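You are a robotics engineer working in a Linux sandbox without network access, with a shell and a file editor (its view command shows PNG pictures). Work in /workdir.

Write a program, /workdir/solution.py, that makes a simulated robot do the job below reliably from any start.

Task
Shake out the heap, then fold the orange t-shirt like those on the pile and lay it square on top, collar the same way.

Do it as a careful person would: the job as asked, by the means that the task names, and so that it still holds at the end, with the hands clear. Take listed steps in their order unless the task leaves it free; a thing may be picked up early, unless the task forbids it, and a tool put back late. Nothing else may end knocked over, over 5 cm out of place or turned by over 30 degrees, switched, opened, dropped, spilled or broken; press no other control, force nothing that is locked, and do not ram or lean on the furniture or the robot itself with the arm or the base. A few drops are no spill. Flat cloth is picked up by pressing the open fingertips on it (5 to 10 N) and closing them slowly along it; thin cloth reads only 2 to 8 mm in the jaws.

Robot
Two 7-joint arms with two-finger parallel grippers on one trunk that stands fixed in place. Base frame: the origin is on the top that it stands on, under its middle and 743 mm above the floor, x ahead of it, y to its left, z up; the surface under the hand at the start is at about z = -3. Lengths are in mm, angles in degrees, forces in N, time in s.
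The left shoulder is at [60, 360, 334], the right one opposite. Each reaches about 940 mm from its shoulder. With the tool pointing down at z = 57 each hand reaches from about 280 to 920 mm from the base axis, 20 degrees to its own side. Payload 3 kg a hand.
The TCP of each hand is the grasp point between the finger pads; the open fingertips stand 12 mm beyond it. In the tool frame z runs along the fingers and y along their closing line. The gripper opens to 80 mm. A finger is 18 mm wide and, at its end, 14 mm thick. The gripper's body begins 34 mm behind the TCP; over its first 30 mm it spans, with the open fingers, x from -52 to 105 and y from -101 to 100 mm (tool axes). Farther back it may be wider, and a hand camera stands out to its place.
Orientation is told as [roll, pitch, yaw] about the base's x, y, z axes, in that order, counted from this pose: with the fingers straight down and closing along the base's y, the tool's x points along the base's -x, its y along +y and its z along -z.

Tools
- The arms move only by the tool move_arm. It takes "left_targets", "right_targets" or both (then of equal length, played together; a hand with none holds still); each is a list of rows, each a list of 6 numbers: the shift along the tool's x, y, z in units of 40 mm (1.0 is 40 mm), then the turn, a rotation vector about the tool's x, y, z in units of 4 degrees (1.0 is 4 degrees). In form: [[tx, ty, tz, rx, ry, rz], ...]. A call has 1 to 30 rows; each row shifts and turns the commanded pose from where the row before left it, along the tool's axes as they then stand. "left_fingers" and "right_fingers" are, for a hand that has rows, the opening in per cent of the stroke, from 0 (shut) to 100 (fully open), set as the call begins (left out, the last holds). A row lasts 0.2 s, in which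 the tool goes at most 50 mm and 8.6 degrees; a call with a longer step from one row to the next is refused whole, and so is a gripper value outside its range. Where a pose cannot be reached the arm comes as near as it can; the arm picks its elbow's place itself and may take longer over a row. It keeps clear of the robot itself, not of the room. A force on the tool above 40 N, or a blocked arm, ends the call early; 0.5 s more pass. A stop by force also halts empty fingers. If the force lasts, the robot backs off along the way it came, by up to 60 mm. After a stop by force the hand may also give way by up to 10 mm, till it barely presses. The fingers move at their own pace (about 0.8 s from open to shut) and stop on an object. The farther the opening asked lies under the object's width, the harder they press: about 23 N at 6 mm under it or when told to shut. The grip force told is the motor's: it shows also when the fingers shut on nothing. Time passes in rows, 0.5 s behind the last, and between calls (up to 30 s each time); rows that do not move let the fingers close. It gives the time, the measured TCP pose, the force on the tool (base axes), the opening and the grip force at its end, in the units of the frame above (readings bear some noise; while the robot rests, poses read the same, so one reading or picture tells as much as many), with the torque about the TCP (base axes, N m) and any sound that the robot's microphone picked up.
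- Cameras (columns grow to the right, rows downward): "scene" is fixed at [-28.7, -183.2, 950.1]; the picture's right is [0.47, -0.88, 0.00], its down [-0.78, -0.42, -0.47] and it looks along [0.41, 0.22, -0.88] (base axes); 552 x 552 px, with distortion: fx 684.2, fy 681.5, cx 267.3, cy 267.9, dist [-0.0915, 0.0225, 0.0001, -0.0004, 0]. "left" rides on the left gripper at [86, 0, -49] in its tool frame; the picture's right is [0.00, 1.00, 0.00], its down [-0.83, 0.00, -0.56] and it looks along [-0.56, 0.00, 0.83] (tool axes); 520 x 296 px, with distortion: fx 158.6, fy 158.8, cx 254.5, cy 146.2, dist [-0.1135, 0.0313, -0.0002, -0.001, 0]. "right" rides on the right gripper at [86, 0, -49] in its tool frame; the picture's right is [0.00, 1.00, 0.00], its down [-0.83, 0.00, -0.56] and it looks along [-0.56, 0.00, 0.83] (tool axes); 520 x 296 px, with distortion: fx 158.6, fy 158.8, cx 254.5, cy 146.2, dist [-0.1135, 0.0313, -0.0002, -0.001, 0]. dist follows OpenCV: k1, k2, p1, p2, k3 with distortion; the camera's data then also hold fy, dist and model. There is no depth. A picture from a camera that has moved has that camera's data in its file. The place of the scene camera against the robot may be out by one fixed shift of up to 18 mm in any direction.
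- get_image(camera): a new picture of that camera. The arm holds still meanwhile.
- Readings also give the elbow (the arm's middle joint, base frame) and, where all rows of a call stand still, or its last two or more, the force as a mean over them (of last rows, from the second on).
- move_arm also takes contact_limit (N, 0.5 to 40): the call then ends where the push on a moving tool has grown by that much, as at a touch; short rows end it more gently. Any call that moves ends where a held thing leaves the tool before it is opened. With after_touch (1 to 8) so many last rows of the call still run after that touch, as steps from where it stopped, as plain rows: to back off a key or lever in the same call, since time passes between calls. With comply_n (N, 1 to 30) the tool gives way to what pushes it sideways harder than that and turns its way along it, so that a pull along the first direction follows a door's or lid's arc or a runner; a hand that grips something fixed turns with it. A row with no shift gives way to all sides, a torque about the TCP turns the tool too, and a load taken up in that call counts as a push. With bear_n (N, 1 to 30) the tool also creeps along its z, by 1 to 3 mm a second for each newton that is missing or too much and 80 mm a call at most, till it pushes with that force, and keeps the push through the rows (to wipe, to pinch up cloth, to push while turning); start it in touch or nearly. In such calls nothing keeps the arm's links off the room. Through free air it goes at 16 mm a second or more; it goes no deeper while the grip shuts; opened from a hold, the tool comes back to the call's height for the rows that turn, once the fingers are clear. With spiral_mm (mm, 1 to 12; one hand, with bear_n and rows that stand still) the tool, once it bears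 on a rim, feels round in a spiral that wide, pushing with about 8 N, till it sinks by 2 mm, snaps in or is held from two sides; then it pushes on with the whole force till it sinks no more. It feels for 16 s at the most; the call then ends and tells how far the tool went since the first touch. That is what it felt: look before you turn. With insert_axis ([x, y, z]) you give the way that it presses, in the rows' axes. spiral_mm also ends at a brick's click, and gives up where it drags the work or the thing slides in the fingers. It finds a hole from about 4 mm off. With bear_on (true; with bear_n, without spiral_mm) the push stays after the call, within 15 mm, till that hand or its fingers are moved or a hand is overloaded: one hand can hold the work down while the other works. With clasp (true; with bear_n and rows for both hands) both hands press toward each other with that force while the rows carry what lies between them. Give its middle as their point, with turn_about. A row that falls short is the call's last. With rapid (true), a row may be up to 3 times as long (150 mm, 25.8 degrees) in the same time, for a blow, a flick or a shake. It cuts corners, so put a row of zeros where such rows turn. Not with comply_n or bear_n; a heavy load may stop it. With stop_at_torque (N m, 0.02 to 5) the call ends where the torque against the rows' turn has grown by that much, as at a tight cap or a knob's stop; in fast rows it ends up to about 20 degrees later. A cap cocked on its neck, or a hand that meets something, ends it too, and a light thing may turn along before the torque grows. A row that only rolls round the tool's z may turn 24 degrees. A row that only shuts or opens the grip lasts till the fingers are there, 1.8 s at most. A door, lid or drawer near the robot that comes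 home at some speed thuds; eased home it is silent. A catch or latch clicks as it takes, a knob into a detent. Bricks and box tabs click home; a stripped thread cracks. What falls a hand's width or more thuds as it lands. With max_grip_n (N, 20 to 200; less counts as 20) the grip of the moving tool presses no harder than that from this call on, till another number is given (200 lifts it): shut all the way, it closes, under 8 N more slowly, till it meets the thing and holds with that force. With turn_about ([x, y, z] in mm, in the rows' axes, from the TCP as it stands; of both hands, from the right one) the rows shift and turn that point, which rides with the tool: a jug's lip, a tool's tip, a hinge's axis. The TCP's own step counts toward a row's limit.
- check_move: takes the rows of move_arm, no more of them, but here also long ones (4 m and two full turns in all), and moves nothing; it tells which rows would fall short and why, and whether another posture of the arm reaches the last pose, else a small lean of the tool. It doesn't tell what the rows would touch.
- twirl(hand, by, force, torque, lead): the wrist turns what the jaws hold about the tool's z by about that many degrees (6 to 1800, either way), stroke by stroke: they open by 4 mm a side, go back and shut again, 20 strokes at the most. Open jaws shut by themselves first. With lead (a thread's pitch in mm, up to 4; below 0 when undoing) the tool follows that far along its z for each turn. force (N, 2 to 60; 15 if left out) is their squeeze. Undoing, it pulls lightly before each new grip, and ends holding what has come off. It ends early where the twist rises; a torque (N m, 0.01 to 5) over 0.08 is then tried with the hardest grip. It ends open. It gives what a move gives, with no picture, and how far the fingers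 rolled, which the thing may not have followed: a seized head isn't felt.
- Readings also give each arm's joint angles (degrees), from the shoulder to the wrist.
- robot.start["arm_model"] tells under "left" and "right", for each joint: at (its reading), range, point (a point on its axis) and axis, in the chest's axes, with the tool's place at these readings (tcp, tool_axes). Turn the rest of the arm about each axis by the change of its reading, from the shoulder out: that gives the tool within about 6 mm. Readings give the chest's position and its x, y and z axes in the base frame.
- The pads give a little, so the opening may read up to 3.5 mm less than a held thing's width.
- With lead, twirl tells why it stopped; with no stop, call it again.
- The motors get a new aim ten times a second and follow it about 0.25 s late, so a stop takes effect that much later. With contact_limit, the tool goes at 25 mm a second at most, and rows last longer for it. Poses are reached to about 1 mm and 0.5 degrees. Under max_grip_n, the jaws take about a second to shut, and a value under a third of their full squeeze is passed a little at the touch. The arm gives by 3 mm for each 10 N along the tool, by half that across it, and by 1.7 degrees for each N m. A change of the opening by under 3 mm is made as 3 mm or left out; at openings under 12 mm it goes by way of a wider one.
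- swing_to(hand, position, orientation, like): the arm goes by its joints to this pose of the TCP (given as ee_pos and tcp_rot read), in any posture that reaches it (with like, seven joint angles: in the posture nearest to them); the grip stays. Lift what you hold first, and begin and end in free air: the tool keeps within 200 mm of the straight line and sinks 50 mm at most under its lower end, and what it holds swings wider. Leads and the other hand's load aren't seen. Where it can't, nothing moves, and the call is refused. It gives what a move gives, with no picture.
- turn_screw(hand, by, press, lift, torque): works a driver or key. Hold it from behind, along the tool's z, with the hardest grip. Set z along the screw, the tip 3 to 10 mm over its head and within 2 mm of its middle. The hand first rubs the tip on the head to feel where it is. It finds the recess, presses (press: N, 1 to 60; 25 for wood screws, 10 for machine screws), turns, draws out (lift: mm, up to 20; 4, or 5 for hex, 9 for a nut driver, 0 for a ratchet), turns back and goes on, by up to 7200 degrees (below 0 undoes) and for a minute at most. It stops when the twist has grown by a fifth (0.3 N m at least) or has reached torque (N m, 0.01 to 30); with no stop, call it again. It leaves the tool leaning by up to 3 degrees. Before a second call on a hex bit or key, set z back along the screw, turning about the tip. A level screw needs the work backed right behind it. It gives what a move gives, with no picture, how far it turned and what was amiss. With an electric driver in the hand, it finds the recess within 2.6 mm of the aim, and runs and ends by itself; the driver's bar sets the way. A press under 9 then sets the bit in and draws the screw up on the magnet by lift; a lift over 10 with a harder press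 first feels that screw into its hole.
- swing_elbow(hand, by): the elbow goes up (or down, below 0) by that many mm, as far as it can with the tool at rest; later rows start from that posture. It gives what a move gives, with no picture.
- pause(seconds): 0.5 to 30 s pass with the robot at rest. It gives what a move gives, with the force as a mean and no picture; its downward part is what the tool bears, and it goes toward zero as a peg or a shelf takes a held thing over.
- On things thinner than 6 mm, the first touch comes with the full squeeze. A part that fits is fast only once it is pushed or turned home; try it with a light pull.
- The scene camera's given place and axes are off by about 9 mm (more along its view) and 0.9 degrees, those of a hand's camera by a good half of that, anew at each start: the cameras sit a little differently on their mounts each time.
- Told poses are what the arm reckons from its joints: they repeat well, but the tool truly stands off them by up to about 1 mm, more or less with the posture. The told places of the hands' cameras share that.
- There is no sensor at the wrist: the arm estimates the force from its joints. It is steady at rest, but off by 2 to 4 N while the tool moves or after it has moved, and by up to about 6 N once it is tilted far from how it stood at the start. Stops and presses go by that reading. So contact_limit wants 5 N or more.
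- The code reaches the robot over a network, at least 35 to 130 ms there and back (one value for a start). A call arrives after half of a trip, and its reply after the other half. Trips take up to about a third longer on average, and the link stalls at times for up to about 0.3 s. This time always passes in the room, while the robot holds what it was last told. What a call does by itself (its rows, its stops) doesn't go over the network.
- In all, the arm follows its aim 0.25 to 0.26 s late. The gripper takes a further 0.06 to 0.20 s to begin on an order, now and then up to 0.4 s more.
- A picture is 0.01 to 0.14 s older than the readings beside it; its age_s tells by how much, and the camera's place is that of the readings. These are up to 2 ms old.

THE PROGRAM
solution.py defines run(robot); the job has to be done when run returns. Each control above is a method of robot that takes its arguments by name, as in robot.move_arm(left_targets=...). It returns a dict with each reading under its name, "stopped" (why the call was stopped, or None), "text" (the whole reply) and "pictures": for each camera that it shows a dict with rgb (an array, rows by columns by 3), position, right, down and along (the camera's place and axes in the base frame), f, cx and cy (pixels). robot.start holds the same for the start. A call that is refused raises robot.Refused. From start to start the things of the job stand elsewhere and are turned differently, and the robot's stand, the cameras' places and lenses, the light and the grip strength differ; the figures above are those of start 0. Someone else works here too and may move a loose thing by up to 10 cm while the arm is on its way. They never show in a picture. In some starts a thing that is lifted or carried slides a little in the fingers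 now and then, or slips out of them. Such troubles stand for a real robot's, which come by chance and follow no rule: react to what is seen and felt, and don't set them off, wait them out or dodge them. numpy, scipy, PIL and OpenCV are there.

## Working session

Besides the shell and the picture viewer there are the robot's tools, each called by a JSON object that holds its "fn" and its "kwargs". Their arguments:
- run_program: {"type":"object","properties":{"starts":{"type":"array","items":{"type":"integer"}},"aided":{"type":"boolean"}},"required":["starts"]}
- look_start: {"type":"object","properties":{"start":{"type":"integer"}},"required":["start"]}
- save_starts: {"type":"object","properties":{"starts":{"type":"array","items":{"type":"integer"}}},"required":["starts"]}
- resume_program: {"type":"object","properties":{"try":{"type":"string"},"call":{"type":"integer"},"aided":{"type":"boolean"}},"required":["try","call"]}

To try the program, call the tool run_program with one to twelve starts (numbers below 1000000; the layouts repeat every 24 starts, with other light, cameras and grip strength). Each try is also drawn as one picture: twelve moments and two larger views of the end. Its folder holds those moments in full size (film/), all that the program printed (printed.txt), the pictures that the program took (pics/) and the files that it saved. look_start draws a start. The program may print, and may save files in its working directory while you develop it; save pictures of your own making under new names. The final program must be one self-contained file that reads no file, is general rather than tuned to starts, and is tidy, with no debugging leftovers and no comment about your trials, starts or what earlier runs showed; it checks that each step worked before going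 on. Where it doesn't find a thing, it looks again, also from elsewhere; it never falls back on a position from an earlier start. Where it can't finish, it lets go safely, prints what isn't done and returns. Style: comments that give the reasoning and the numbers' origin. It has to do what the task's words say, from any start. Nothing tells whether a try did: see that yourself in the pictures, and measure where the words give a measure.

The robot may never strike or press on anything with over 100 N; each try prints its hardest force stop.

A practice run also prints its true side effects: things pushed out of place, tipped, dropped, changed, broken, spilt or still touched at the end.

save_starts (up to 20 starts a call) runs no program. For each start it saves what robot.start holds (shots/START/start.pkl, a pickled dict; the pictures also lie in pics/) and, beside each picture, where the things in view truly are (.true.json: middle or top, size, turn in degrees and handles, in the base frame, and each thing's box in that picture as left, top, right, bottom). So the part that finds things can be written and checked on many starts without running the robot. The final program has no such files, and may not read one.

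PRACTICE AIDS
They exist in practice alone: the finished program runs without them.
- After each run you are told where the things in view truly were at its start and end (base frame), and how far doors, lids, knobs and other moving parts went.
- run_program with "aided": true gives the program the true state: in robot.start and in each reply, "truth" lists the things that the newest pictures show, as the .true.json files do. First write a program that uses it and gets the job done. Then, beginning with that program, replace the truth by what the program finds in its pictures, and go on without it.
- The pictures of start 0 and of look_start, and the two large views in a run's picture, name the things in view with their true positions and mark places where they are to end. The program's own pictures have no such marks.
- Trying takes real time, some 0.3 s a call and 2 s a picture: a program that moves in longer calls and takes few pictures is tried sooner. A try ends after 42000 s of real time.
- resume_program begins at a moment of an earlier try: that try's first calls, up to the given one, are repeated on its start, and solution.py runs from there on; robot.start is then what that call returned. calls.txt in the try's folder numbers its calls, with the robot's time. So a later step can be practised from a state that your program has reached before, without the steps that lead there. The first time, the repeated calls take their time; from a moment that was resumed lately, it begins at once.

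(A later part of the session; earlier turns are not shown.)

```bash
cd /workdir && cat src/10_base.py src/20_arms.py
```

```text
"""Shake out a crumpled t-shirt, fold it like those on the pile and lay it on top.

Lengths are in mm, angles in degrees, forces in N; places are in the base frame.
"""
import contextlib
import functools
import itertools

import cv2
import numpy as np
from scipy import ndimage, optimize
from scipy.spatial import cKDTree
from scipy.spatial.transform import Rotation

HANDS = ("left", "right")
SIDE = {"left": 1, "right": -1}
OTHER = {"left": "right", "right": "left"}


class Trouble(Exception):
    """A step did not work; the job looks at the shirt again and goes on from there."""


# ---------------------------------------------------------------- plane geometry

def norm(v):
    return np.linalg.norm(v, axis=-1)


def unit(v):
    v = np.asarray(v, float)
    return v / np.maximum(norm(v), 1e-9)[..., None]


def heading(angle):
    return np.stack([np.cos(np.radians(angle)), np.sin(np.radians(angle))], -1)


def angle_of(v):
    return np.degrees(np.arctan2(v[..., 1], v[..., 0]))


def wrap(angle):
    return (angle + 180) % 360 - 180


def left_of(v):
    return np.stack([-v[..., 1], v[..., 0]], -1)


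def box(x0, x1, y0, y1):
    return np.array([[x0, y0], [x1, y0], [x1, y1], [x0, y1]], float)


def outline_points(polygon, spacing):
    """Points at even spacing round a closed polygon."""
    ring = np.vstack([polygon, polygon[:1]])
    run = np.concatenate([[0], np.cumsum(norm(np.diff(ring, axis=0)))])
    marks = np.arange(0, run[-1], spacing)
    return np.stack([np.interp(marks, run, ring[:, k]) for k in (0, 1)], -1)


class Frame:
    """A place and heading on the table. For a shirt, x runs from hem to collar."""

    def __init__(self, origin, angle):
        self.origin, self.angle = np.array(origin, float), float(angle)
        self.x = heading(angle)
        self.y = left_of(self.x)

    def to_base(self, local):
        return self.origin + np.asarray(local, float) @ np.array([self.x, self.y])

    def to_local(self, xy):
        return (np.asarray(xy, float) - self.origin) @ np.array([self.x, self.y]).T

    def moved(self, local, turn=0):
        return Frame(self.to_base(local), self.angle + turn)

    def offset_of(self, other):
        """The move that takes this frame to another."""
        return self.to_local(other.origin), wrap(other.angle - self.angle)

    @property
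    def place(self):
        return np.append(self.origin, self.angle)

    @classmethod
    def at(cls, place):
        return cls(place[:2], place[2])


class Grid:
    """A square top-down map; rows run along the base's x, columns along its y."""

    def __init__(self, centre, reach, cell):
        self.cell = cell
        self.corner = np.asarray(centre, float) - reach
        self.shape = (int(2 * reach / cell) + 1,) * 2
        self.xy = self.corner + cell * np.moveaxis(np.indices(self.shape), 0, -1)

    def index(self, xy):
        return (np.asarray(xy, float) - self.corner) / self.cell

    def sample(self, values, xy):
        where = np.moveaxis(self.index(np.atleast_2d(xy)), -1, 0)
        return ndimage.map_coordinates(values, where, order=1, mode="nearest", output=float)

    def fill(self, *polygons):
        mask = np.zeros(self.shape, np.uint8)
        for polygon in polygons:
            cv2.fillPoly(mask, [np.int32(self.index(polygon)[:, ::-1] * 16)], 1, shift=4)
        return mask > 0

    def depth_in(self, mask):
        """Distance to the mask's edge: positive inside it, negative outside."""
        inside, outside = (cv2.distanceTransform(np.uint8(m), cv2.DIST_L2, 5) for m in (mask, ~mask))
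        return np.where(mask, inside - 0.5, 0.5 - outside) * self.cell

    def outline(self, mask):
        rings = cv2.findContours(np.uint8(mask), cv2.RETR_EXTERNAL, cv2.CHAIN_APPROX_NONE)[0]
        return self.corner + self.cell * max(rings, key=cv2.contourArea)[:, 0, ::-1]


def largest_part(mask):
    labels, count = ndimage.label(mask)
    return labels == 1 + np.bincount(labels.ravel())[1:].argmax() if count else mask


def opened(mask, size):
    """The mask without what is thinner than size cells."""
    disc = cv2.getStructuringElement(cv2.MORPH_ELLIPSE, (size, size))
    return cv2.morphologyEx(np.uint8(mask), cv2.MORPH_OPEN, disc) > 0


# ---------------------------------------------------------------- the arms' shape and reach

# A pose is [x, y, z, yaw, pitch, roll] of the TCP. At yaw 0 the fingers close along y and the
# camera is on the -x side; a positive pitch leans the hand away from its camera. A way is an
# array of poses, and "ways" holds one for each hand that moves.
SHOULDER = {hand: np.array([60.0, 360 * SIDE[hand], 334]) for hand in HANDS}
UPPER_ARM, FOREARM, WRIST_OFFSET, HAND_LENGTH = 327, 393, 88, 207     # from the arm model
WRIST_SPAN = (210, 712)           # shoulder to wrist, with the elbow at the ends of its range
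JOINT_RANGE = 164                 # of the first and the last joint, either way from its middle
FINGERTIP = 12                    # beyond the TCP
STROKE = 80
UP = np.array([0, 0, 1.0])

# Balls [x, y, z, radius] that cover a hand (tool frame) and the mast between the arms.
HAND_BALLS = np.array([[0, 0, -5, 35], [0, -65, -70, 45], [0, 65, -70, 45], [0, 0, -70, 52],
                       [80, 0, -60, 35], [0, 0, -140, 55], [0, 0, -220, 60]], float)
MAST_BALLS = np.array([[0, 0, 25, 45], [30, 0, 100, 30], [-25, 0, 100, 30], [-80, 0, 100, 30]]
                      + [[-0.2 * (z - 110), 0, z, 30] for z in range(170, 900, 60)], float)
HAND_CORNERS = np.array([[*xy, -34] for xy in [*box(-32, 32, -100, 100), (105, 0), (-52, 0)]])


def pose(xy, z, yaw, pitch=0, roll=0):
    xy = np.asarray(xy, float)
    return np.stack(np.broadcast_arrays(xy[..., 0], xy[..., 1], z, yaw, pitch, roll), -1)


def raised(poses, by):
    return poses + np.array([0, 0, by, 0, 0, 0])


def tool_axes(poses):
    turns = Rotation.from_euler("ZYX", poses.reshape(-1, 6)[:, 3:], degrees=True)
    return (turns.as_matrix() * [-1, 1, -1]).reshape(poses.shape[:-1] + (3, 3))


def bearing(hand, poses):
    return angle_of(poses[..., :2] - SHOULDER[hand][:2])


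def wrist_turn(hand, poses):
    """How far the last joint stands from the middle of its range, which is at -45."""
    return poses[..., 3] - bearing(hand, poses) + 45 * SIDE[hand]


def unwound(hand, way):
    """The way with whole turns taken off its yaw, so that it begins in the wrist's range."""
    way = np.array(way, float, ndmin=2)
    way[..., 3] -= 360 * np.round(wrist_turn(hand, way[..., :1, :]) / 360)
    return way


def leaned(hand, way):
    """The way with the hand leant about its closing line, where upright it would barely reach."""
    outward = np.cos(np.radians(way[..., 3] - bearing(hand, way)))
    radius = norm(way[..., :2] - SHOULDER[hand][:2]) - WRIST_OFFSET + HAND_LENGTH * np.radians(way[..., 4]) * outward
    height = way[..., 2] + HAND_LENGTH - SHOULDER[hand][2]
    least = np.sqrt(np.maximum((WRIST_SPAN[0] + 30) ** 2 - np.maximum(height, 0) ** 2, 0))
    most = np.sqrt(np.maximum((WRIST_SPAN[1] - 25) ** 2 - height ** 2, 0))
    lean = (np.clip(radius, least, most) - radius) / HAND_LENGTH * outward / np.maximum(outward ** 2, 0.3)
    # Leant farther, the camera or the hand's body would come near the table.
    return pose(way[..., :2], way[..., 2], way[..., 3], np.clip(way[..., 4] + np.degrees(lean), -14, 25), way[..., 5])


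def elbow_and_wrist(hand, poses):
    """Where they stand with the elbow up."""
    along_tool, shoulder = tool_axes(poses)[..., 2], SHOULDER[hand]
    flange = poses[..., :3] - HAND_LENGTH * along_tool
    back = unit((shoulder - flange) * [1, 1, 0]) + 0.3 * UP       # roughly along the forearm
    wrist = flange + WRIST_OFFSET * unit(back - along_tool * (back * along_tool).sum(-1, keepdims=True))
    span, out = norm(wrist - shoulder)[..., None], unit(wrist - shoulder)
    foot = (span ** 2 + UPPER_ARM ** 2 - FOREARM ** 2) / (2 * span)
    rise = np.sqrt(np.maximum(UPPER_ARM ** 2 - foot ** 2, 0))
    return shoulder + foot * out + rise * unit(UP - out * out[..., 2:]), wrist


def arm_shape(hand, poses):
    """Balls that cover the arm, and how far it is from its joints' ends."""
    axes, shoulder = tool_axes(poses), SHOULDER[hand]
    elbow, wrist = elbow_and_wrist(hand, poses)
    balls = [(poses[..., :3] + axes @ ball[:3], ball[3]) for ball in HAND_BALLS]
    balls += [(wrist + share * (elbow - wrist), 70) for share in (0, 0.25, 0.5, 0.75)]
    balls += [(elbow + share * (shoulder - elbow), 112) for share in (0, 0.5, 1)]
    balls += [(np.broadcast_to(shoulder - drop * UP, elbow.shape), 100) for drop in (140, 280)]
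    turn = wrist_turn(hand, poses)
    turn += wrap(angle_of(np.einsum("...i,...ij->...j", wrist - poses[..., :3], axes)) - turn)
    turn = np.maximum(abs(turn), abs(bearing(hand, poses[..., :3] - HAND_LENGTH * axes[..., 2])))
    # A hand that is low has to come down past the shoulder's height, where the span is least.
    least_span = norm(np.maximum(wrist - shoulder, [-np.inf, -np.inf, 0]))
    slack = np.min([least_span - WRIST_SPAN[0], WRIST_SPAN[1] - norm(wrist - shoulder),
                    4 * (JOINT_RANGE - 3 - turn)], axis=0)          # a degree counts as 4 mm
    return (np.stack([b[0] for b in balls], -2), np.array([b[1] for b in balls])), slack


def gap(first, second):
    """The least distance between two sets of balls."""
    a, b = np.float32(first[0]), np.float32(second[0])
    squares = (a * a).sum(-1)[..., None] + (b * b).sum(-1)[..., None, :] - 2 * a @ np.swapaxes(b, -1, -2)
    return (np.sqrt(np.abs(squares)) - np.float32(first[1][:, None] + second[1])).min((-1, -2))


def clearances(ways):
    """How far the arms keep from their joints' ends, the mast and each other, pose by pose."""
    shapes, slacks = zip(*(arm_shape(hand, way) for hand, way in ways.items()))
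    gaps = [gap(shape, (MAST_BALLS[:, :3], MAST_BALLS[:, 3])) for shape in shapes]
    # A hand meets its own shoulder from the narrow side.
    gaps += [gap((at[..., :7, :], radii[:7]), (at[..., -4:, :], radii[-4:] - 25)) for at, radii in shapes]
    gaps += [gap(*shapes)] if len(shapes) == 2 else []
    return gaps + list(slacks)


def margin(ways):
    """The least clearance along the ways; a hand that has none is parked."""
    return functools.reduce(np.minimum, clearances({hand: ways.get(hand, PARKED[hand][None]) for hand in HANDS})).min(-1)


def underside(poses):
    """The lowest corners of a hand's body and camera."""
    return poses[..., None, :3] + HAND_CORNERS @ np.swapaxes(tool_axes(poses), -1, -2)


def posture(hand, goal):
    """The joint angles for a pose with the elbow up and the wrist not wound round."""
    toward, side = bearing(hand, goal), SIDE[hand]
    elbow, wrist = elbow_and_wrist(hand, goal)
    upper, fore, tool = (np.degrees(np.arctan2(link[:2] @ heading(toward), link[2]))
                         for link in (elbow - SHOULDER[hand], wrist - elbow, -tool_axes(goal)[:, 2]))
    upper, fore = upper - 14.6, fore % 360 + 12.1       # the elbow joint lies off both links' axes
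    return np.array([-side * toward, upper, 0, fore - upper, 0, 180 + tool - fore, side * (goal[3] - toward)]).tolist()


# ---------------------------------------------------------------- moving

PARKED = {hand: pose((400, 480 * SIDE[hand]), 400, 0) for hand in HANDS}
IN_GAP = {hand: pose((50, 150 * SIDE[hand]), 480, -87 * SIDE[hand]) for hand in HANDS}
ROW_TIME = 0.2
BRISK, CALM, GENTLE, CREEP = 235, 150, 80, 8      # speeds in mm/s
EMPTY_JAWS = 1.2                          # cloth reads 2 mm or more


class Arms:
    """Both arms, moved through poses in the base frame."""

    def __init__(self, robot):
        self.robot, self.reading = robot, robot.start

    def pose(self, hand):
        return unwound(hand, [*self.reading[hand + "_ee_pos"], *self.reading[hand + "_tcp_rot"][::-1]])[0]

    def force(self, hand):
        return np.array(self.reading[hand + "_contact_force"])

    def opening(self, hand):
        return self.reading[hand + "_gripper_width"]

    def rows(self, hand, way):
        """The tool's own steps that lead from where it is through these poses."""
        way = np.vstack([self.pose(hand), way])
        axes = tool_axes(way)
        shifts = np.einsum("nij,ni->nj", axes[:-1], np.diff(way[:, :3], axis=0))
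        turns = Rotation.from_matrix(np.swapaxes(axes[:-1], 1, 2) @ axes[1:]).as_rotvec(degrees=True)
        return np.hstack([shifts / 40, turns / 4]).round(5).tolist()

    def play(self, rows, opening=None, **options):
        """Run rows of any number. Gives the reason of a stop, if contact_limit asks for one."""
        for first in range(0, max(map(len, rows.values())), 30):
            call = {hand + "_targets": steps[first:first + 30] for hand, steps in rows.items()}
            if opening is not None:
                call.update({hand + "_fingers": 100 * opening / STROKE for hand in rows})
            try:
                self.reading = self.robot.move_arm(**call, **options)
            except self.robot.Refused as refusal:
                raise Trouble(f"a move was refused: {refusal}")
            if self.reading["stopped"]:
                if "contact_limit" in options:
                    return self.reading["stopped"]
                raise Trouble(self.reading["stopped"])

    def stay(self, hands, opening=None, **options):
        """Come to rest, or let the fingers go to an opening."""
        self.play({hand: [[0] * 6] for hand in hands}, opening, **options)

    def follow(self, ways, speeds=BRISK, opening=None, **options):
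        """Go straight from pose to pose, all hands in step, with a speed for each leg or for all."""
        ways = {hand: np.vstack([self.pose(hand), way]) for hand, way in ways.items()}
        legs = np.array([np.diff(way, axis=0) for way in ways.values()])
        # A row may turn by a degree for each 6 mm that it may go.
        lengths = np.maximum(norm(legs[..., :3]), 6 * norm(legs[..., 3:])).max(0)
        counts = np.maximum(np.ceil(lengths / (ROW_TIME * np.asarray(speeds))), 1).astype(int)
        marks = np.concatenate([leg + np.arange(1, n + 1) / n for leg, n in enumerate(counts)])
        rows = {hand: self.rows(hand, np.transpose([np.interp(marks, range(len(way)), v) for v in way.T]))
                for hand, way in ways.items()}
        stop = self.play(rows, opening, **options)
        for hand, way in ways.items():
            if not stop and norm(self.pose(hand)[:3] - way[-1, :3]) > 30:
                raise Trouble(f"the {hand} hand fell short of its aim")
        return stop

    def can_follow(self, ways):
        try:
            reply = self.robot.check_move(**{hand + "_targets": self.rows(hand, way) for hand, way in ways.items()})
        except self.robot.Refused:
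            return False
        return reply["text"].startswith("every row is in reach")

    def rise(self, hands, height):
        """Lift the hands straight to a height, or as near to it as they come."""
        with contextlib.suppress(Trouble):
            self.follow({hand: raised(self.pose(hand), max(height - self.pose(hand)[2], 0)) for hand in hands}, CALM)

    def touch(self, goals):
        """Lower each hand toward its pose till it barely presses on something."""
        while goals and (stop := self.follow(goals, CREEP, contact_limit=6)):
            goals = {hand: goal for hand, goal in goals.items() if f"({OTHER[hand]} hand)" in stop}

    def swing(self, hand, goal):
        try:
            self.reading = self.robot.swing_to(hand=hand, position=goal[:3].tolist(), like=posture(hand, goal),
                                               orientation=wrap(goal[:2:-1]).tolist())
        except self.robot.Refused as refusal:
            log('SWING', hand, goal, refusal)
            return False
        log('swing', hand, goal, self.reading['t'], self.reading[hand + '_joint angles'], self.reading['stopped'])
        return not self.reading["stopped"]

    def swing_past_mast(self, hand, goal):
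        """Swing to a pose, by way of the gap beside the mast if the direct way is barred."""
        behind = min(self.pose(hand)[0], goal[0]) < 60
        return self.swing(hand, goal) or (behind and self.swing(hand, IN_GAP[hand]) and self.swing(hand, goal))

    def travel(self, goals):
        """Swing empty hands to these poses, which also brings the elbows back up."""
        due = {hand: unwound(hand, goals.get(hand, PARKED[hand]))[0] for hand in HANDS}
        for aside in (None, None, *HANDS, None):
            if aside in due:
                self.swing_past_mast(aside, PARKED[aside])
            for hand in sorted(due, key=lambda hand: (hand == aside, hand in goals)):
                if norm(self.pose(hand) - due[hand]) < 5 or self.swing_past_mast(hand, due[hand]):
                    del due[hand]
            if not due:
                return
        raise Trouble("the arms are in each other's way")
```

```bash
cd /workdir && cat src/30_vision.py src/35_shirt.py
```

```text
# ---------------------------------------------------------------- pictures

# For one material, red - green rises and falls again as the light grows, because the cameras
# compress highlights. This is that curve for wood, over the green value. Measured against it,
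# a material reads about the same in light and shadow, and the cloth 1.8 times the table.
WOOD_CURVE = ((15, 30, 60, 90, 120, 150, 180, 210, 235, 255), (10, 18, 26, 34, 38, 35, 30, 25, 17, 10))
CLOTH_OVER_TABLE = 1.8

# Where a true-mounted hand camera sees the open fingertips (column of the inner edge, row of
# the top edge; the mean over many mountings), and how far they are along its view.
FINGERTIP_PIXELS = np.array([[193.9, 197.05], [315.1, 197.05]])
FINGERTIP_DEPTH = 97.0


def smoothed(picture):
    return cv2.GaussianBlur(np.float32(picture["rgb"]), (0, 0), 0.7)


def undistort(picture, pixels):
    matrix = np.array([[picture["f"], 0, picture["cx"]], [0, picture["fy"], picture["cy"]], [0, 0, 1]])
    return cv2.undistortPoints(np.float64(pixels)[:, None], matrix, np.float64(picture["dist"]))[:, 0]


class HandCamera:
    """A hand camera's mounting error, blind pixels and table colour, from its own pictures."""

    def __init__(self, pictures):
        # The hand is grey in every picture; all else is wood-coloured in at least one.
        colour = np.max([rgb[..., 0] - rgb[..., 2] for rgb in map(smoothed, pictures)], axis=0)
        tips = np.array([self._fingertip(colour, *tip) for tip in FINGERTIP_PIXELS])
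        if np.abs(tips - FINGERTIP_PIXELS).max() > 24 or abs(tips[0, 1] - tips[1, 1]) > 6:
            tips = FINGERTIP_PIXELS
        # The fingertips are so near that they show the camera's shift, hardly its tilt.
        due, seen = (undistort(pictures[0], t) for t in (FINGERTIP_PIXELS, tips))
        depth = FINGERTIP_DEPTH * np.ptp(due[:, 0]) / np.ptp(seen[:, 0])
        self.shift = FINGERTIP_DEPTH * np.append(due.mean(0), 1) - depth * np.append(seen.mean(0), 1)

        blind = np.zeros(colour.shape, np.uint8)
        finger = np.array([[7, -7], [-32, -7], [-130, 95], [-25, 95], [7, 40]])
        for tip, mirror in zip(tips, (1, -1)):
            cv2.fillPoly(blind, [np.int32(tip + finger * [mirror, 1])], 1)
        body = np.flatnonzero(np.median(colour[225:, 215:295], axis=1)
                              < 0.65 * np.median(colour[180:220, 215:295]))
        blind[225 + (body[0] if len(body) else 70) - 12:] = 1
        self.blind = blind > 0

        # The robot stands on the table, so there is table between and before its arms' feet.
        ahead = Grid((250, 0), 220, 10).xy
        self.table_colour = 1
        self.table_colour = np.nanmedian([View(p, self).on_plane("redness", ahead, 0) for p in pictures])

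    @staticmethod
    def _fingertip(colour, column, row, zoom=4):
        inward = 1 if column < colour.shape[1] / 2 else -1
        left, top = int(column - 15 * inward - 40), int(row - 26)
        window = cv2.resize(colour[top:top + 70, left:left + 80], None, fx=zoom, fy=zoom)
        grey = window < np.percentile(window, [6, 60]).mean()
        rows, columns = np.nonzero(largest_part(opened(grey, 4 * zoom + 1)))
        if not len(rows):
            return np.zeros(2)
        edge = columns.max() if inward > 0 else columns.min()
        return np.array([left, top]) + (np.array([edge, rows.min()]) + 0.5) / zoom - 0.5


class View:
    """One picture of a hand camera, to be read at places in the base frame."""

    def __init__(self, picture, camera):
        self.picture, self.camera = picture, camera
        self.axes = np.array([picture[k] for k in ("right", "down", "along")], float)
        self.position = picture["position"] + camera.shift @ self.axes
        rgb = smoothed(picture)
        rgb[camera.blind] = np.nan
        red, green, blue = np.moveaxis(rgb, -1, 0)
        redness = (red - green) / np.interp(green, *WOOD_CURVE)
        # Hue tells cloth from wood less clearly than redness does, but sheen doesn't change it.
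        hue = (red - green) / np.maximum(red - blue + 12, 25) + 0.0012 * np.maximum(green, 90)
        self.layers = {
            "green": green, "redness": redness, "hue": hue,
            # 1 on cloth, 0 on the table, about -0.5 on the floor, -1.3 on grey, less on blue
            "orange": (redness / camera.table_colour - 1) / (CLOTH_OVER_TABLE - 1),
            "trust": np.interp(red, (246, 253), (1, 0.1)),      # colour is lost where red clips
        }

    def learn_wood(self, xy, z, bare):
        """Measure colours against this picture's own bare table, at each brightness."""
        bare = bare & (self.on_plane("orange", xy, z) > -0.6)
        levels = np.int32(self.on_plane("green", xy, z)[bare] / 8)
        known = np.flatnonzero(np.bincount(levels) > 30)
        if len(known):
            wood = {name: np.interp(self.layers["green"], 8 * known + 4,
                                    ndimage.median(self.on_plane(name, xy, z)[bare], levels, known))
                    for name in ("redness", "hue")}
            # Flat cloth is 0.55 redder than wood, and 0.11 farther in hue.
            self.layers["orange"] = ((self.layers["redness"] / wood["redness"] - 1) / 0.55
                                     + np.maximum(self.layers["hue"] - wood["hue"], -0.11) / 0.11) / 2

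    def on_plane(self, layer, xy, z):
        """A layer's values at these places on a level plane; NaN where they aren't seen."""
        picture = self.picture
        ray = (xy - self.position[:2]) @ self.axes[:, :2].T + (z - self.position[2]) * self.axes[:, 2]
        depth = np.maximum(ray[..., 2], 1)
        x, y = ray[..., 0] / depth, ray[..., 1] / depth
        k1, k2, p1, p2, k3 = picture["dist"]
        r2 = x * x + y * y
        bulge = 1 + r2 * (k1 + r2 * (k2 + r2 * k3))
        column = (x * bulge + 2 * p1 * x * y + p2 * (r2 + 2 * x * x)) * picture["f"] + picture["cx"]
        row = (y * bulge + p1 * (r2 + 2 * y * y) + 2 * p2 * x * y) * picture["fy"] + picture["cy"]
        column, row = (np.float32(np.clip(v, -9, 9999)) for v in (column, row))
        return cv2.remap(np.float32(self.layers[layer]), column, row, cv2.INTER_LINEAR,
                         borderMode=cv2.BORDER_CONSTANT, borderValue=np.nan)


def fused(views, xy, z):
    """How orange these places are by all views together; NaN where none shows them."""
    orange, trust = (np.array([view.on_plane(layer, xy, z) for view in views]) for layer in ("orange", "trust"))
    weight = np.nansum(trust * np.isfinite(orange), 0)
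    return np.nansum(trust * np.clip(orange, -1, 0.8), 0) / np.where(weight > 0, weight, np.nan)


def mean_seen(maps, unseen=0.0):
    """The mean of several maps over those that show each place."""
    count = np.isfinite(maps).sum(0)
    return np.where(count, np.nansum(maps, 0) / np.maximum(count, 1), unseen)


def best_match(grid, values, pattern, reach, angles):
    """The frame in which pattern(local places) agrees best with a map, and how well."""
    patch = Grid((0, 0), grid.cell * round(reach / grid.cell), grid.cell)
    found = []
    for angle in angles:
        kernel = np.float32(pattern(Frame((0, 0), angle).to_local(patch.xy)))
        score = cv2.filter2D(np.float32(values), -1, kernel, borderType=cv2.BORDER_CONSTANT)
        best = np.unravel_index(score.argmax(), score.shape)
        found.append((Frame(grid.xy[best], angle), score[best]))
    return max(found, key=lambda match: match[1])


def depth_in_box(local, size):
    return (np.asarray(size) / 2 - np.abs(local)).min(-1)


# ---------------------------------------------------------------- table and pile

TABLE_SIZE = (1200, 800)          # measured in top-down maps


def find_table(views):
    """The table top: wood just inside its edges and something else just outside."""
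    grid = Grid((250, 0), 1100, 10)
    maps = np.array([view.on_plane("orange", grid.xy, 0) for view in views])
    maps[maps < -0.95] = np.nan       # the grey robot hides what is behind it
    wood = mean_seen(np.clip(maps + 0.3, -0.25, 0.25))

    def edges(local):
        depth = depth_in_box(local, TABLE_SIZE)
        return np.clip(depth / 10, -1, 1) * (np.abs(depth) < 50) + 0.15 * (depth > 0)

    rough, _ = best_match(grid, wood, edges, 800, range(0, 180, 4))
    return best_match(grid, wood, edges, 800, rough.angle + np.arange(-3, 3.1, 0.75))[0]


# The folded shirts on the pile, in the frame of the top one (x toward the collar).
PILE_SIZE = (244, 215)
PILE_OUTLINE = box(-122, 134, -116, 116)      # with the shirt below, which lies a little askew
PILE_HEIGHT = 42
DISC_X, DISC_RADIUS = -14, 23     # the print: a white disc over three blue bars
BARS = ((-52, 50), (-70, 37), (-88, 20))      # each bar's x and half length


def print_pattern(local):
    """Weights that add up to 0 on plain cloth and to about 1 on the print."""
    x, y = local[..., 0], local[..., 1]
    from_disc = np.hypot(x - DISC_X, y)
    disc, ring = from_disc < DISC_RADIUS - 3, (abs(from_disc - 42) < 12) & (x > DISC_X - 15)
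    bars = (abs(x + 70) < 22) & (abs(y) < 36 + 0.8 * (x + 70))
    beside = (abs(x + 70) < 30) & (abs(abs(y) - 72) < 12)
    return sum(weight * part / part.sum() for weight, part in
               ((0.25, ring), (-0.25, disc), (0.25, beside), (-0.25, bars)))


def find_print(views, z, guess, reach):
    """The frame of a folded shirt within reach of a guess, by its print; None if that isn't seen."""
    def orange(xy):
        return mean_seen(np.clip([view.on_plane("orange", xy, z) for view in views], -1.3, 0.6), 0.6)

    grid = Grid(guess.origin, reach + 110, 4)
    rough, _ = best_match(grid, orange(grid.xy) - 0.6, print_pattern, 132, guess.angle + np.arange(-42, 43, 6))
    local = Grid((-42, 0), 68, 2).xy
    x, y = local[..., 0], local[..., 1]
    ink = np.any([np.hypot(x - DISC_X, y) < DISC_RADIUS] + [(abs(x - at) < 5) & (abs(y) < half) for at, half in BARS], 0)

    def unlike(place, blur):
        maps = (ndimage.gaussian_filter(np.float32(m), blur).ravel() for m in (ink, orange(Frame.at(place).to_base(local))))
        return np.dot(*(unit(m - m.mean()) for m in maps))

    place = rough.place
    for blur in (4, 1.5):
        fit = optimize.minimize(unlike, place, blur, "Nelder-Mead",
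                                options={"initial_simplex": place + 5 * np.eye(4, 3), "xatol": 0.1})
        place = fit.x
    return Frame.at(place) if fit.fun < -0.65 else None


def find_pile(views, table, table_z):
    """The top shirt of the pile, roughly: a cloth rectangle that bears the print."""
    grid = Grid(table.origin, 760, 6)
    allowed = depth_in_box(table.to_local(grid.xy), TABLE_SIZE) > -20
    maps = np.array([view.on_plane("orange", grid.xy, table_z + PILE_HEIGHT) for view in views])
    for layer in maps:
        cloth = ndimage.binary_fill_holes(ndimage.binary_closing(layer > 0.45, iterations=2))
        layer[(layer < -0.6) & ~cloth] = np.nan       # grey that is not the print: the robot
    orange = np.where(allowed, mean_seen(np.clip(maps, -1, 1)), 0)

    def pile(local):
        depth = depth_in_box(local, PILE_SIZE) - 8
        inside, outside = (depth > 0) & (depth < 35), (depth < 0) & (depth > -35)
        return inside / inside.sum() - 0.5 * outside / outside.sum() + print_pattern(local)

    return best_match(grid, orange, pile, 210, range(0, 360, 10))[0]


# ---------------------------------------------------------------- the shirt's outline

class Shape:
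    """An outline that the shirt should have at some stage, in its own frame."""

    def __init__(self, outline):
        self.outline, self.edge = outline, outline_points(outline, 12)
        self.middle, self.area = self.edge.mean(0), cv2.contourArea(np.float32(outline))
        self.grid = Grid(self.middle, 400, 2)
        self.depth_map = self.grid.depth_in(self.grid.fill(outline))

    def depth(self, local):
        return self.grid.sample(self.depth_map, local)

    def fit(self, cloth, guess):
        return Frame.at(optimize.least_squares(lambda place: self.depth(Frame.at(place).to_local(cloth.edge)),
                                               guess.place, loss="cauchy", f_scale=8).x)

    def flaw(self, cloth, frame):
        """How far the cloth sticks out of this outline or falls short of it; sleeves may."""
        body = self.edge[abs(self.edge[:, 1]) <= HEM[1]]
        return -min(self.depth(frame.to_local(cloth.edge)).min(),
                    cloth.grid.sample(cloth.depth, frame.to_base(body)).min())


# The flat shirt, measured in top-down maps; x runs from the hem to the collar.
HEM, ARMPIT, CUFF_LOW, CUFF, SHOULDER_SEAM, NECK = HALF_SHIRT = np.array(
    [[0, 177], [277, 177], [275, 222], [355, 265], [430, 160], [468, 55]], float)
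PRINT = np.array([300.0, 0])
MIRROR = np.array([1, -1])
CREASE = PILE_SIZE[1] / 2         # the side folds lie so far from the middle
FLAT = Shape(np.vstack([HALF_SHIRT, [[456, 0]], HALF_SHIRT[::-1] * MIRROR]))
ONE_SIDE_IN = {side: Shape(np.minimum(FLAT.outline, (np.inf, CREASE)) * (1, side)) for side in (1, -1)}
STRIP = Shape(np.clip(FLAT.outline, -CREASE, (np.inf, CREASE)))
PACKET = Shape(box(-0.5, 0.5, -0.5, 0.5) * PILE_SIZE)


class Cloth:
    """The shirt as seen from above: its mask in a map and its outline."""

    def __init__(self, grid, mask, orange):
        self.grid, self.mask, self.orange = grid, mask, orange
        self.depth = grid.depth_in(mask)
        self.edge = outline_points(ndimage.gaussian_filter1d(grid.outline(mask), 1.5, axis=0, mode="wrap"), 6)
        self.middle = grid.xy[mask].mean(0)
        self.area = mask.sum() * grid.cell ** 2

    def inside(self, point, depth):
        """The place nearest to a point that lies so deep in the cloth."""
        places = self.grid.xy[self.depth >= min(depth, self.depth.max())]
        return places[norm(places - point).argmin()]

    def corner(self, near, outward):
        """The point of the outline that juts out most in a direction, near a given one."""
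        apart = self.edge - near
        return self.edge[np.argmax(apart @ outward - norm(apart) ** 2 / 90)]

    def edge_from(self, frame, start, toward):
        """Where a ray from inside leaves the cloth, all in a frame's own axes."""
        ray = start + np.arange(400)[:, None] * np.asarray(toward)
        return ray[np.argmax(self.grid.sample(self.depth, frame.to_base(ray)) < 0)]

    def cut_off(self):
        """The points of the outline at which the pictures end."""
        return self.edge[self.grid.sample(self.grid.depth_in(np.isnan(self.orange)), self.edge) > -6]

    def ends(self):
        """The two points of the outline that are farthest apart."""
        apart = norm(self.edge[:, None] - self.edge)
        return self.edge[list(np.unravel_index(apart.argmax(), apart.shape))]

    def tips(self):
        """Lobes and corners, the one with the narrowest neck first: it is likely a sleeve."""
        hull = self.grid.fill(cv2.convexHull(np.float32(self.edge))[:, 0])
        notch = self.grid.sample(self.grid.depth_in(hull), self.edge)
        lobes = []
        for steps in range(8, 20):
            before, after = np.roll(self.edge, steps, 0), np.roll(self.edge, -steps, 0)
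            in_cloth = self.grid.sample(self.depth, (before + after) / 2) > 0
            set_off = 40 + np.minimum(np.roll(notch, steps), np.roll(notch, -steps)) - notch
            lobes.append(in_cloth * set_off * steps / (norm(after - before) + 20))
        lobes = ndimage.gaussian_filter1d(np.max(lobes, axis=0), 1, mode="wrap")
        peaks = np.flatnonzero(lobes == ndimage.maximum_filter1d(lobes, 17, mode="wrap"))
        return self.edge[peaks[np.argsort(-lobes[peaks])]]

    def shows_print(self):
        return ((self.depth > 10) & (self.orange < -0.2)).sum() * self.grid.cell ** 2 > 400


class Lie:
    """The shirt lying flat but for one straight fold, which may also miss it altogether."""

    def __init__(self, numbers):
        x, y, angle, fold_angle, self.fold_offset = self.numbers = numbers
        self.frame = Frame(np.array([x, y]) - FLAT.middle[0] * heading(angle), angle)
        self.fold_normal = heading(fold_angle)

    def past_fold(self, local):
        return (local - FLAT.middle) @ self.fold_normal - self.fold_offset

    def place(self, local):
        """Where these points of the flat shirt lie."""
        over = np.maximum(self.past_fold(local), 0)[..., None]
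        return self.frame.to_base(local - 2 * over * self.fold_normal)

    def overlap(self, local):
        """How deep these points lie over or under the part on the fold's other side."""
        mirrored = local - 2 * self.past_fold(local)[..., None] * self.fold_normal
        return FLAT.depth(mirrored)

    def misses(self, cloth):
        """How far the seen outline is from this one, and this one outside the seen."""
        local = self.frame.to_local(cloth.edge[::2])
        depth = np.minimum(np.maximum(FLAT.depth(local), self.overlap(local)), -self.past_fold(local))
        return np.concatenate([depth, np.minimum(cloth.grid.sample(cloth.depth, self.place(FLAT.edge)), 0)])

    def misfit(self, cloth):
        return np.sqrt((self.misses(cloth) ** 2).sum() / len(cloth.edge[::2]))


def radii(points, centre):
    """How far a shape reaches from a centre, in 72 directions."""
    reach = np.zeros(72)
    np.maximum.at(reach, np.int32(np.round(angle_of(points - centre) / 5)) % 72, norm(points - centre))
    return reach


@functools.lru_cache
def folded_shapes():
    """Fold, middle and radii of the shirt for folds all over it."""
    points = FLAT.grid.xy[::4, ::4][FLAT.depth_map[::4, ::4] > 0]
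    shapes = []
    for fold in itertools.product(range(0, 360, 10), range(0, 241, 20)):
        lying = Lie((0, 0, 0, *fold)).place(points)
        cells = np.unique(np.round(lying / 12) @ [1, 1j]).mean() * 12
        middle = np.array([cells.real, cells.imag])
        shapes.append((fold, middle, radii(lying, middle)))
    return [np.array(column) for column in zip(*shapes)]


def fit_lie(cloth):
    """The once-folded shirt whose outline is most like the one seen."""
    folds, middles, reaches = folded_shapes()
    seen = radii(cloth.grid.xy[cloth.mask], cloth.middle)
    unlike = np.array([np.abs(reaches - np.roll(seen, -turn)).mean(1) for turn in range(72)])
    lies = []
    for turn in np.argsort(unlike.min(1))[:14]:
        shape = unlike[turn].argmin()
        guess = [*Frame(cloth.middle, 5 * turn).to_base(-middles[shape]), 5 * turn, *folds[shape]]
        lies.append(Lie(optimize.least_squares(lambda numbers: Lie(numbers).misses(cloth), guess,
                                               loss="soft_l1", f_scale=10, max_nfev=25).x))
    return min(lies, key=lambda lie: lie.misfit(cloth))


def find_cloth(views, table, table_z, pile):
    """The largest patch of cloth on the table besides the pile; None if there is none."""
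    grid = Grid(table.origin, 760, 3)
    on_table = depth_in_box(table.to_local(grid.xy), TABLE_SIZE)
    corners = pile.to_base(PILE_OUTLINE)
    hidden = np.zeros(grid.shape, bool)
    for view in views:
        eye = view.position
        beyond = eye[:2] + (corners - eye[:2]) / (1 - PILE_HEIGHT / (eye[2] - table_z))
        hidden |= grid.fill(cv2.convexHull(np.float32(np.vstack([corners, beyond])))[:, 0])

    def patch(orange, level):
        mask = largest_part(opened((orange > level) & (on_table > -50) & ~hidden, 3))
        return ndimage.binary_fill_holes(~opened(~mask, 3))

    rough = patch(fused(views, grid.xy, table_z + 4), 0.45)
    for view in views:
        view.learn_wood(grid.xy, table_z, (on_table > 20) & (grid.depth_in(rough | hidden) < -15))
    orange = fused(views, grid.xy, table_z + 4)
    mask = patch(orange, 0.45)
    return Cloth(grid, mask, orange) if mask.sum() * grid.cell ** 2 > 100 * 100 else None
```

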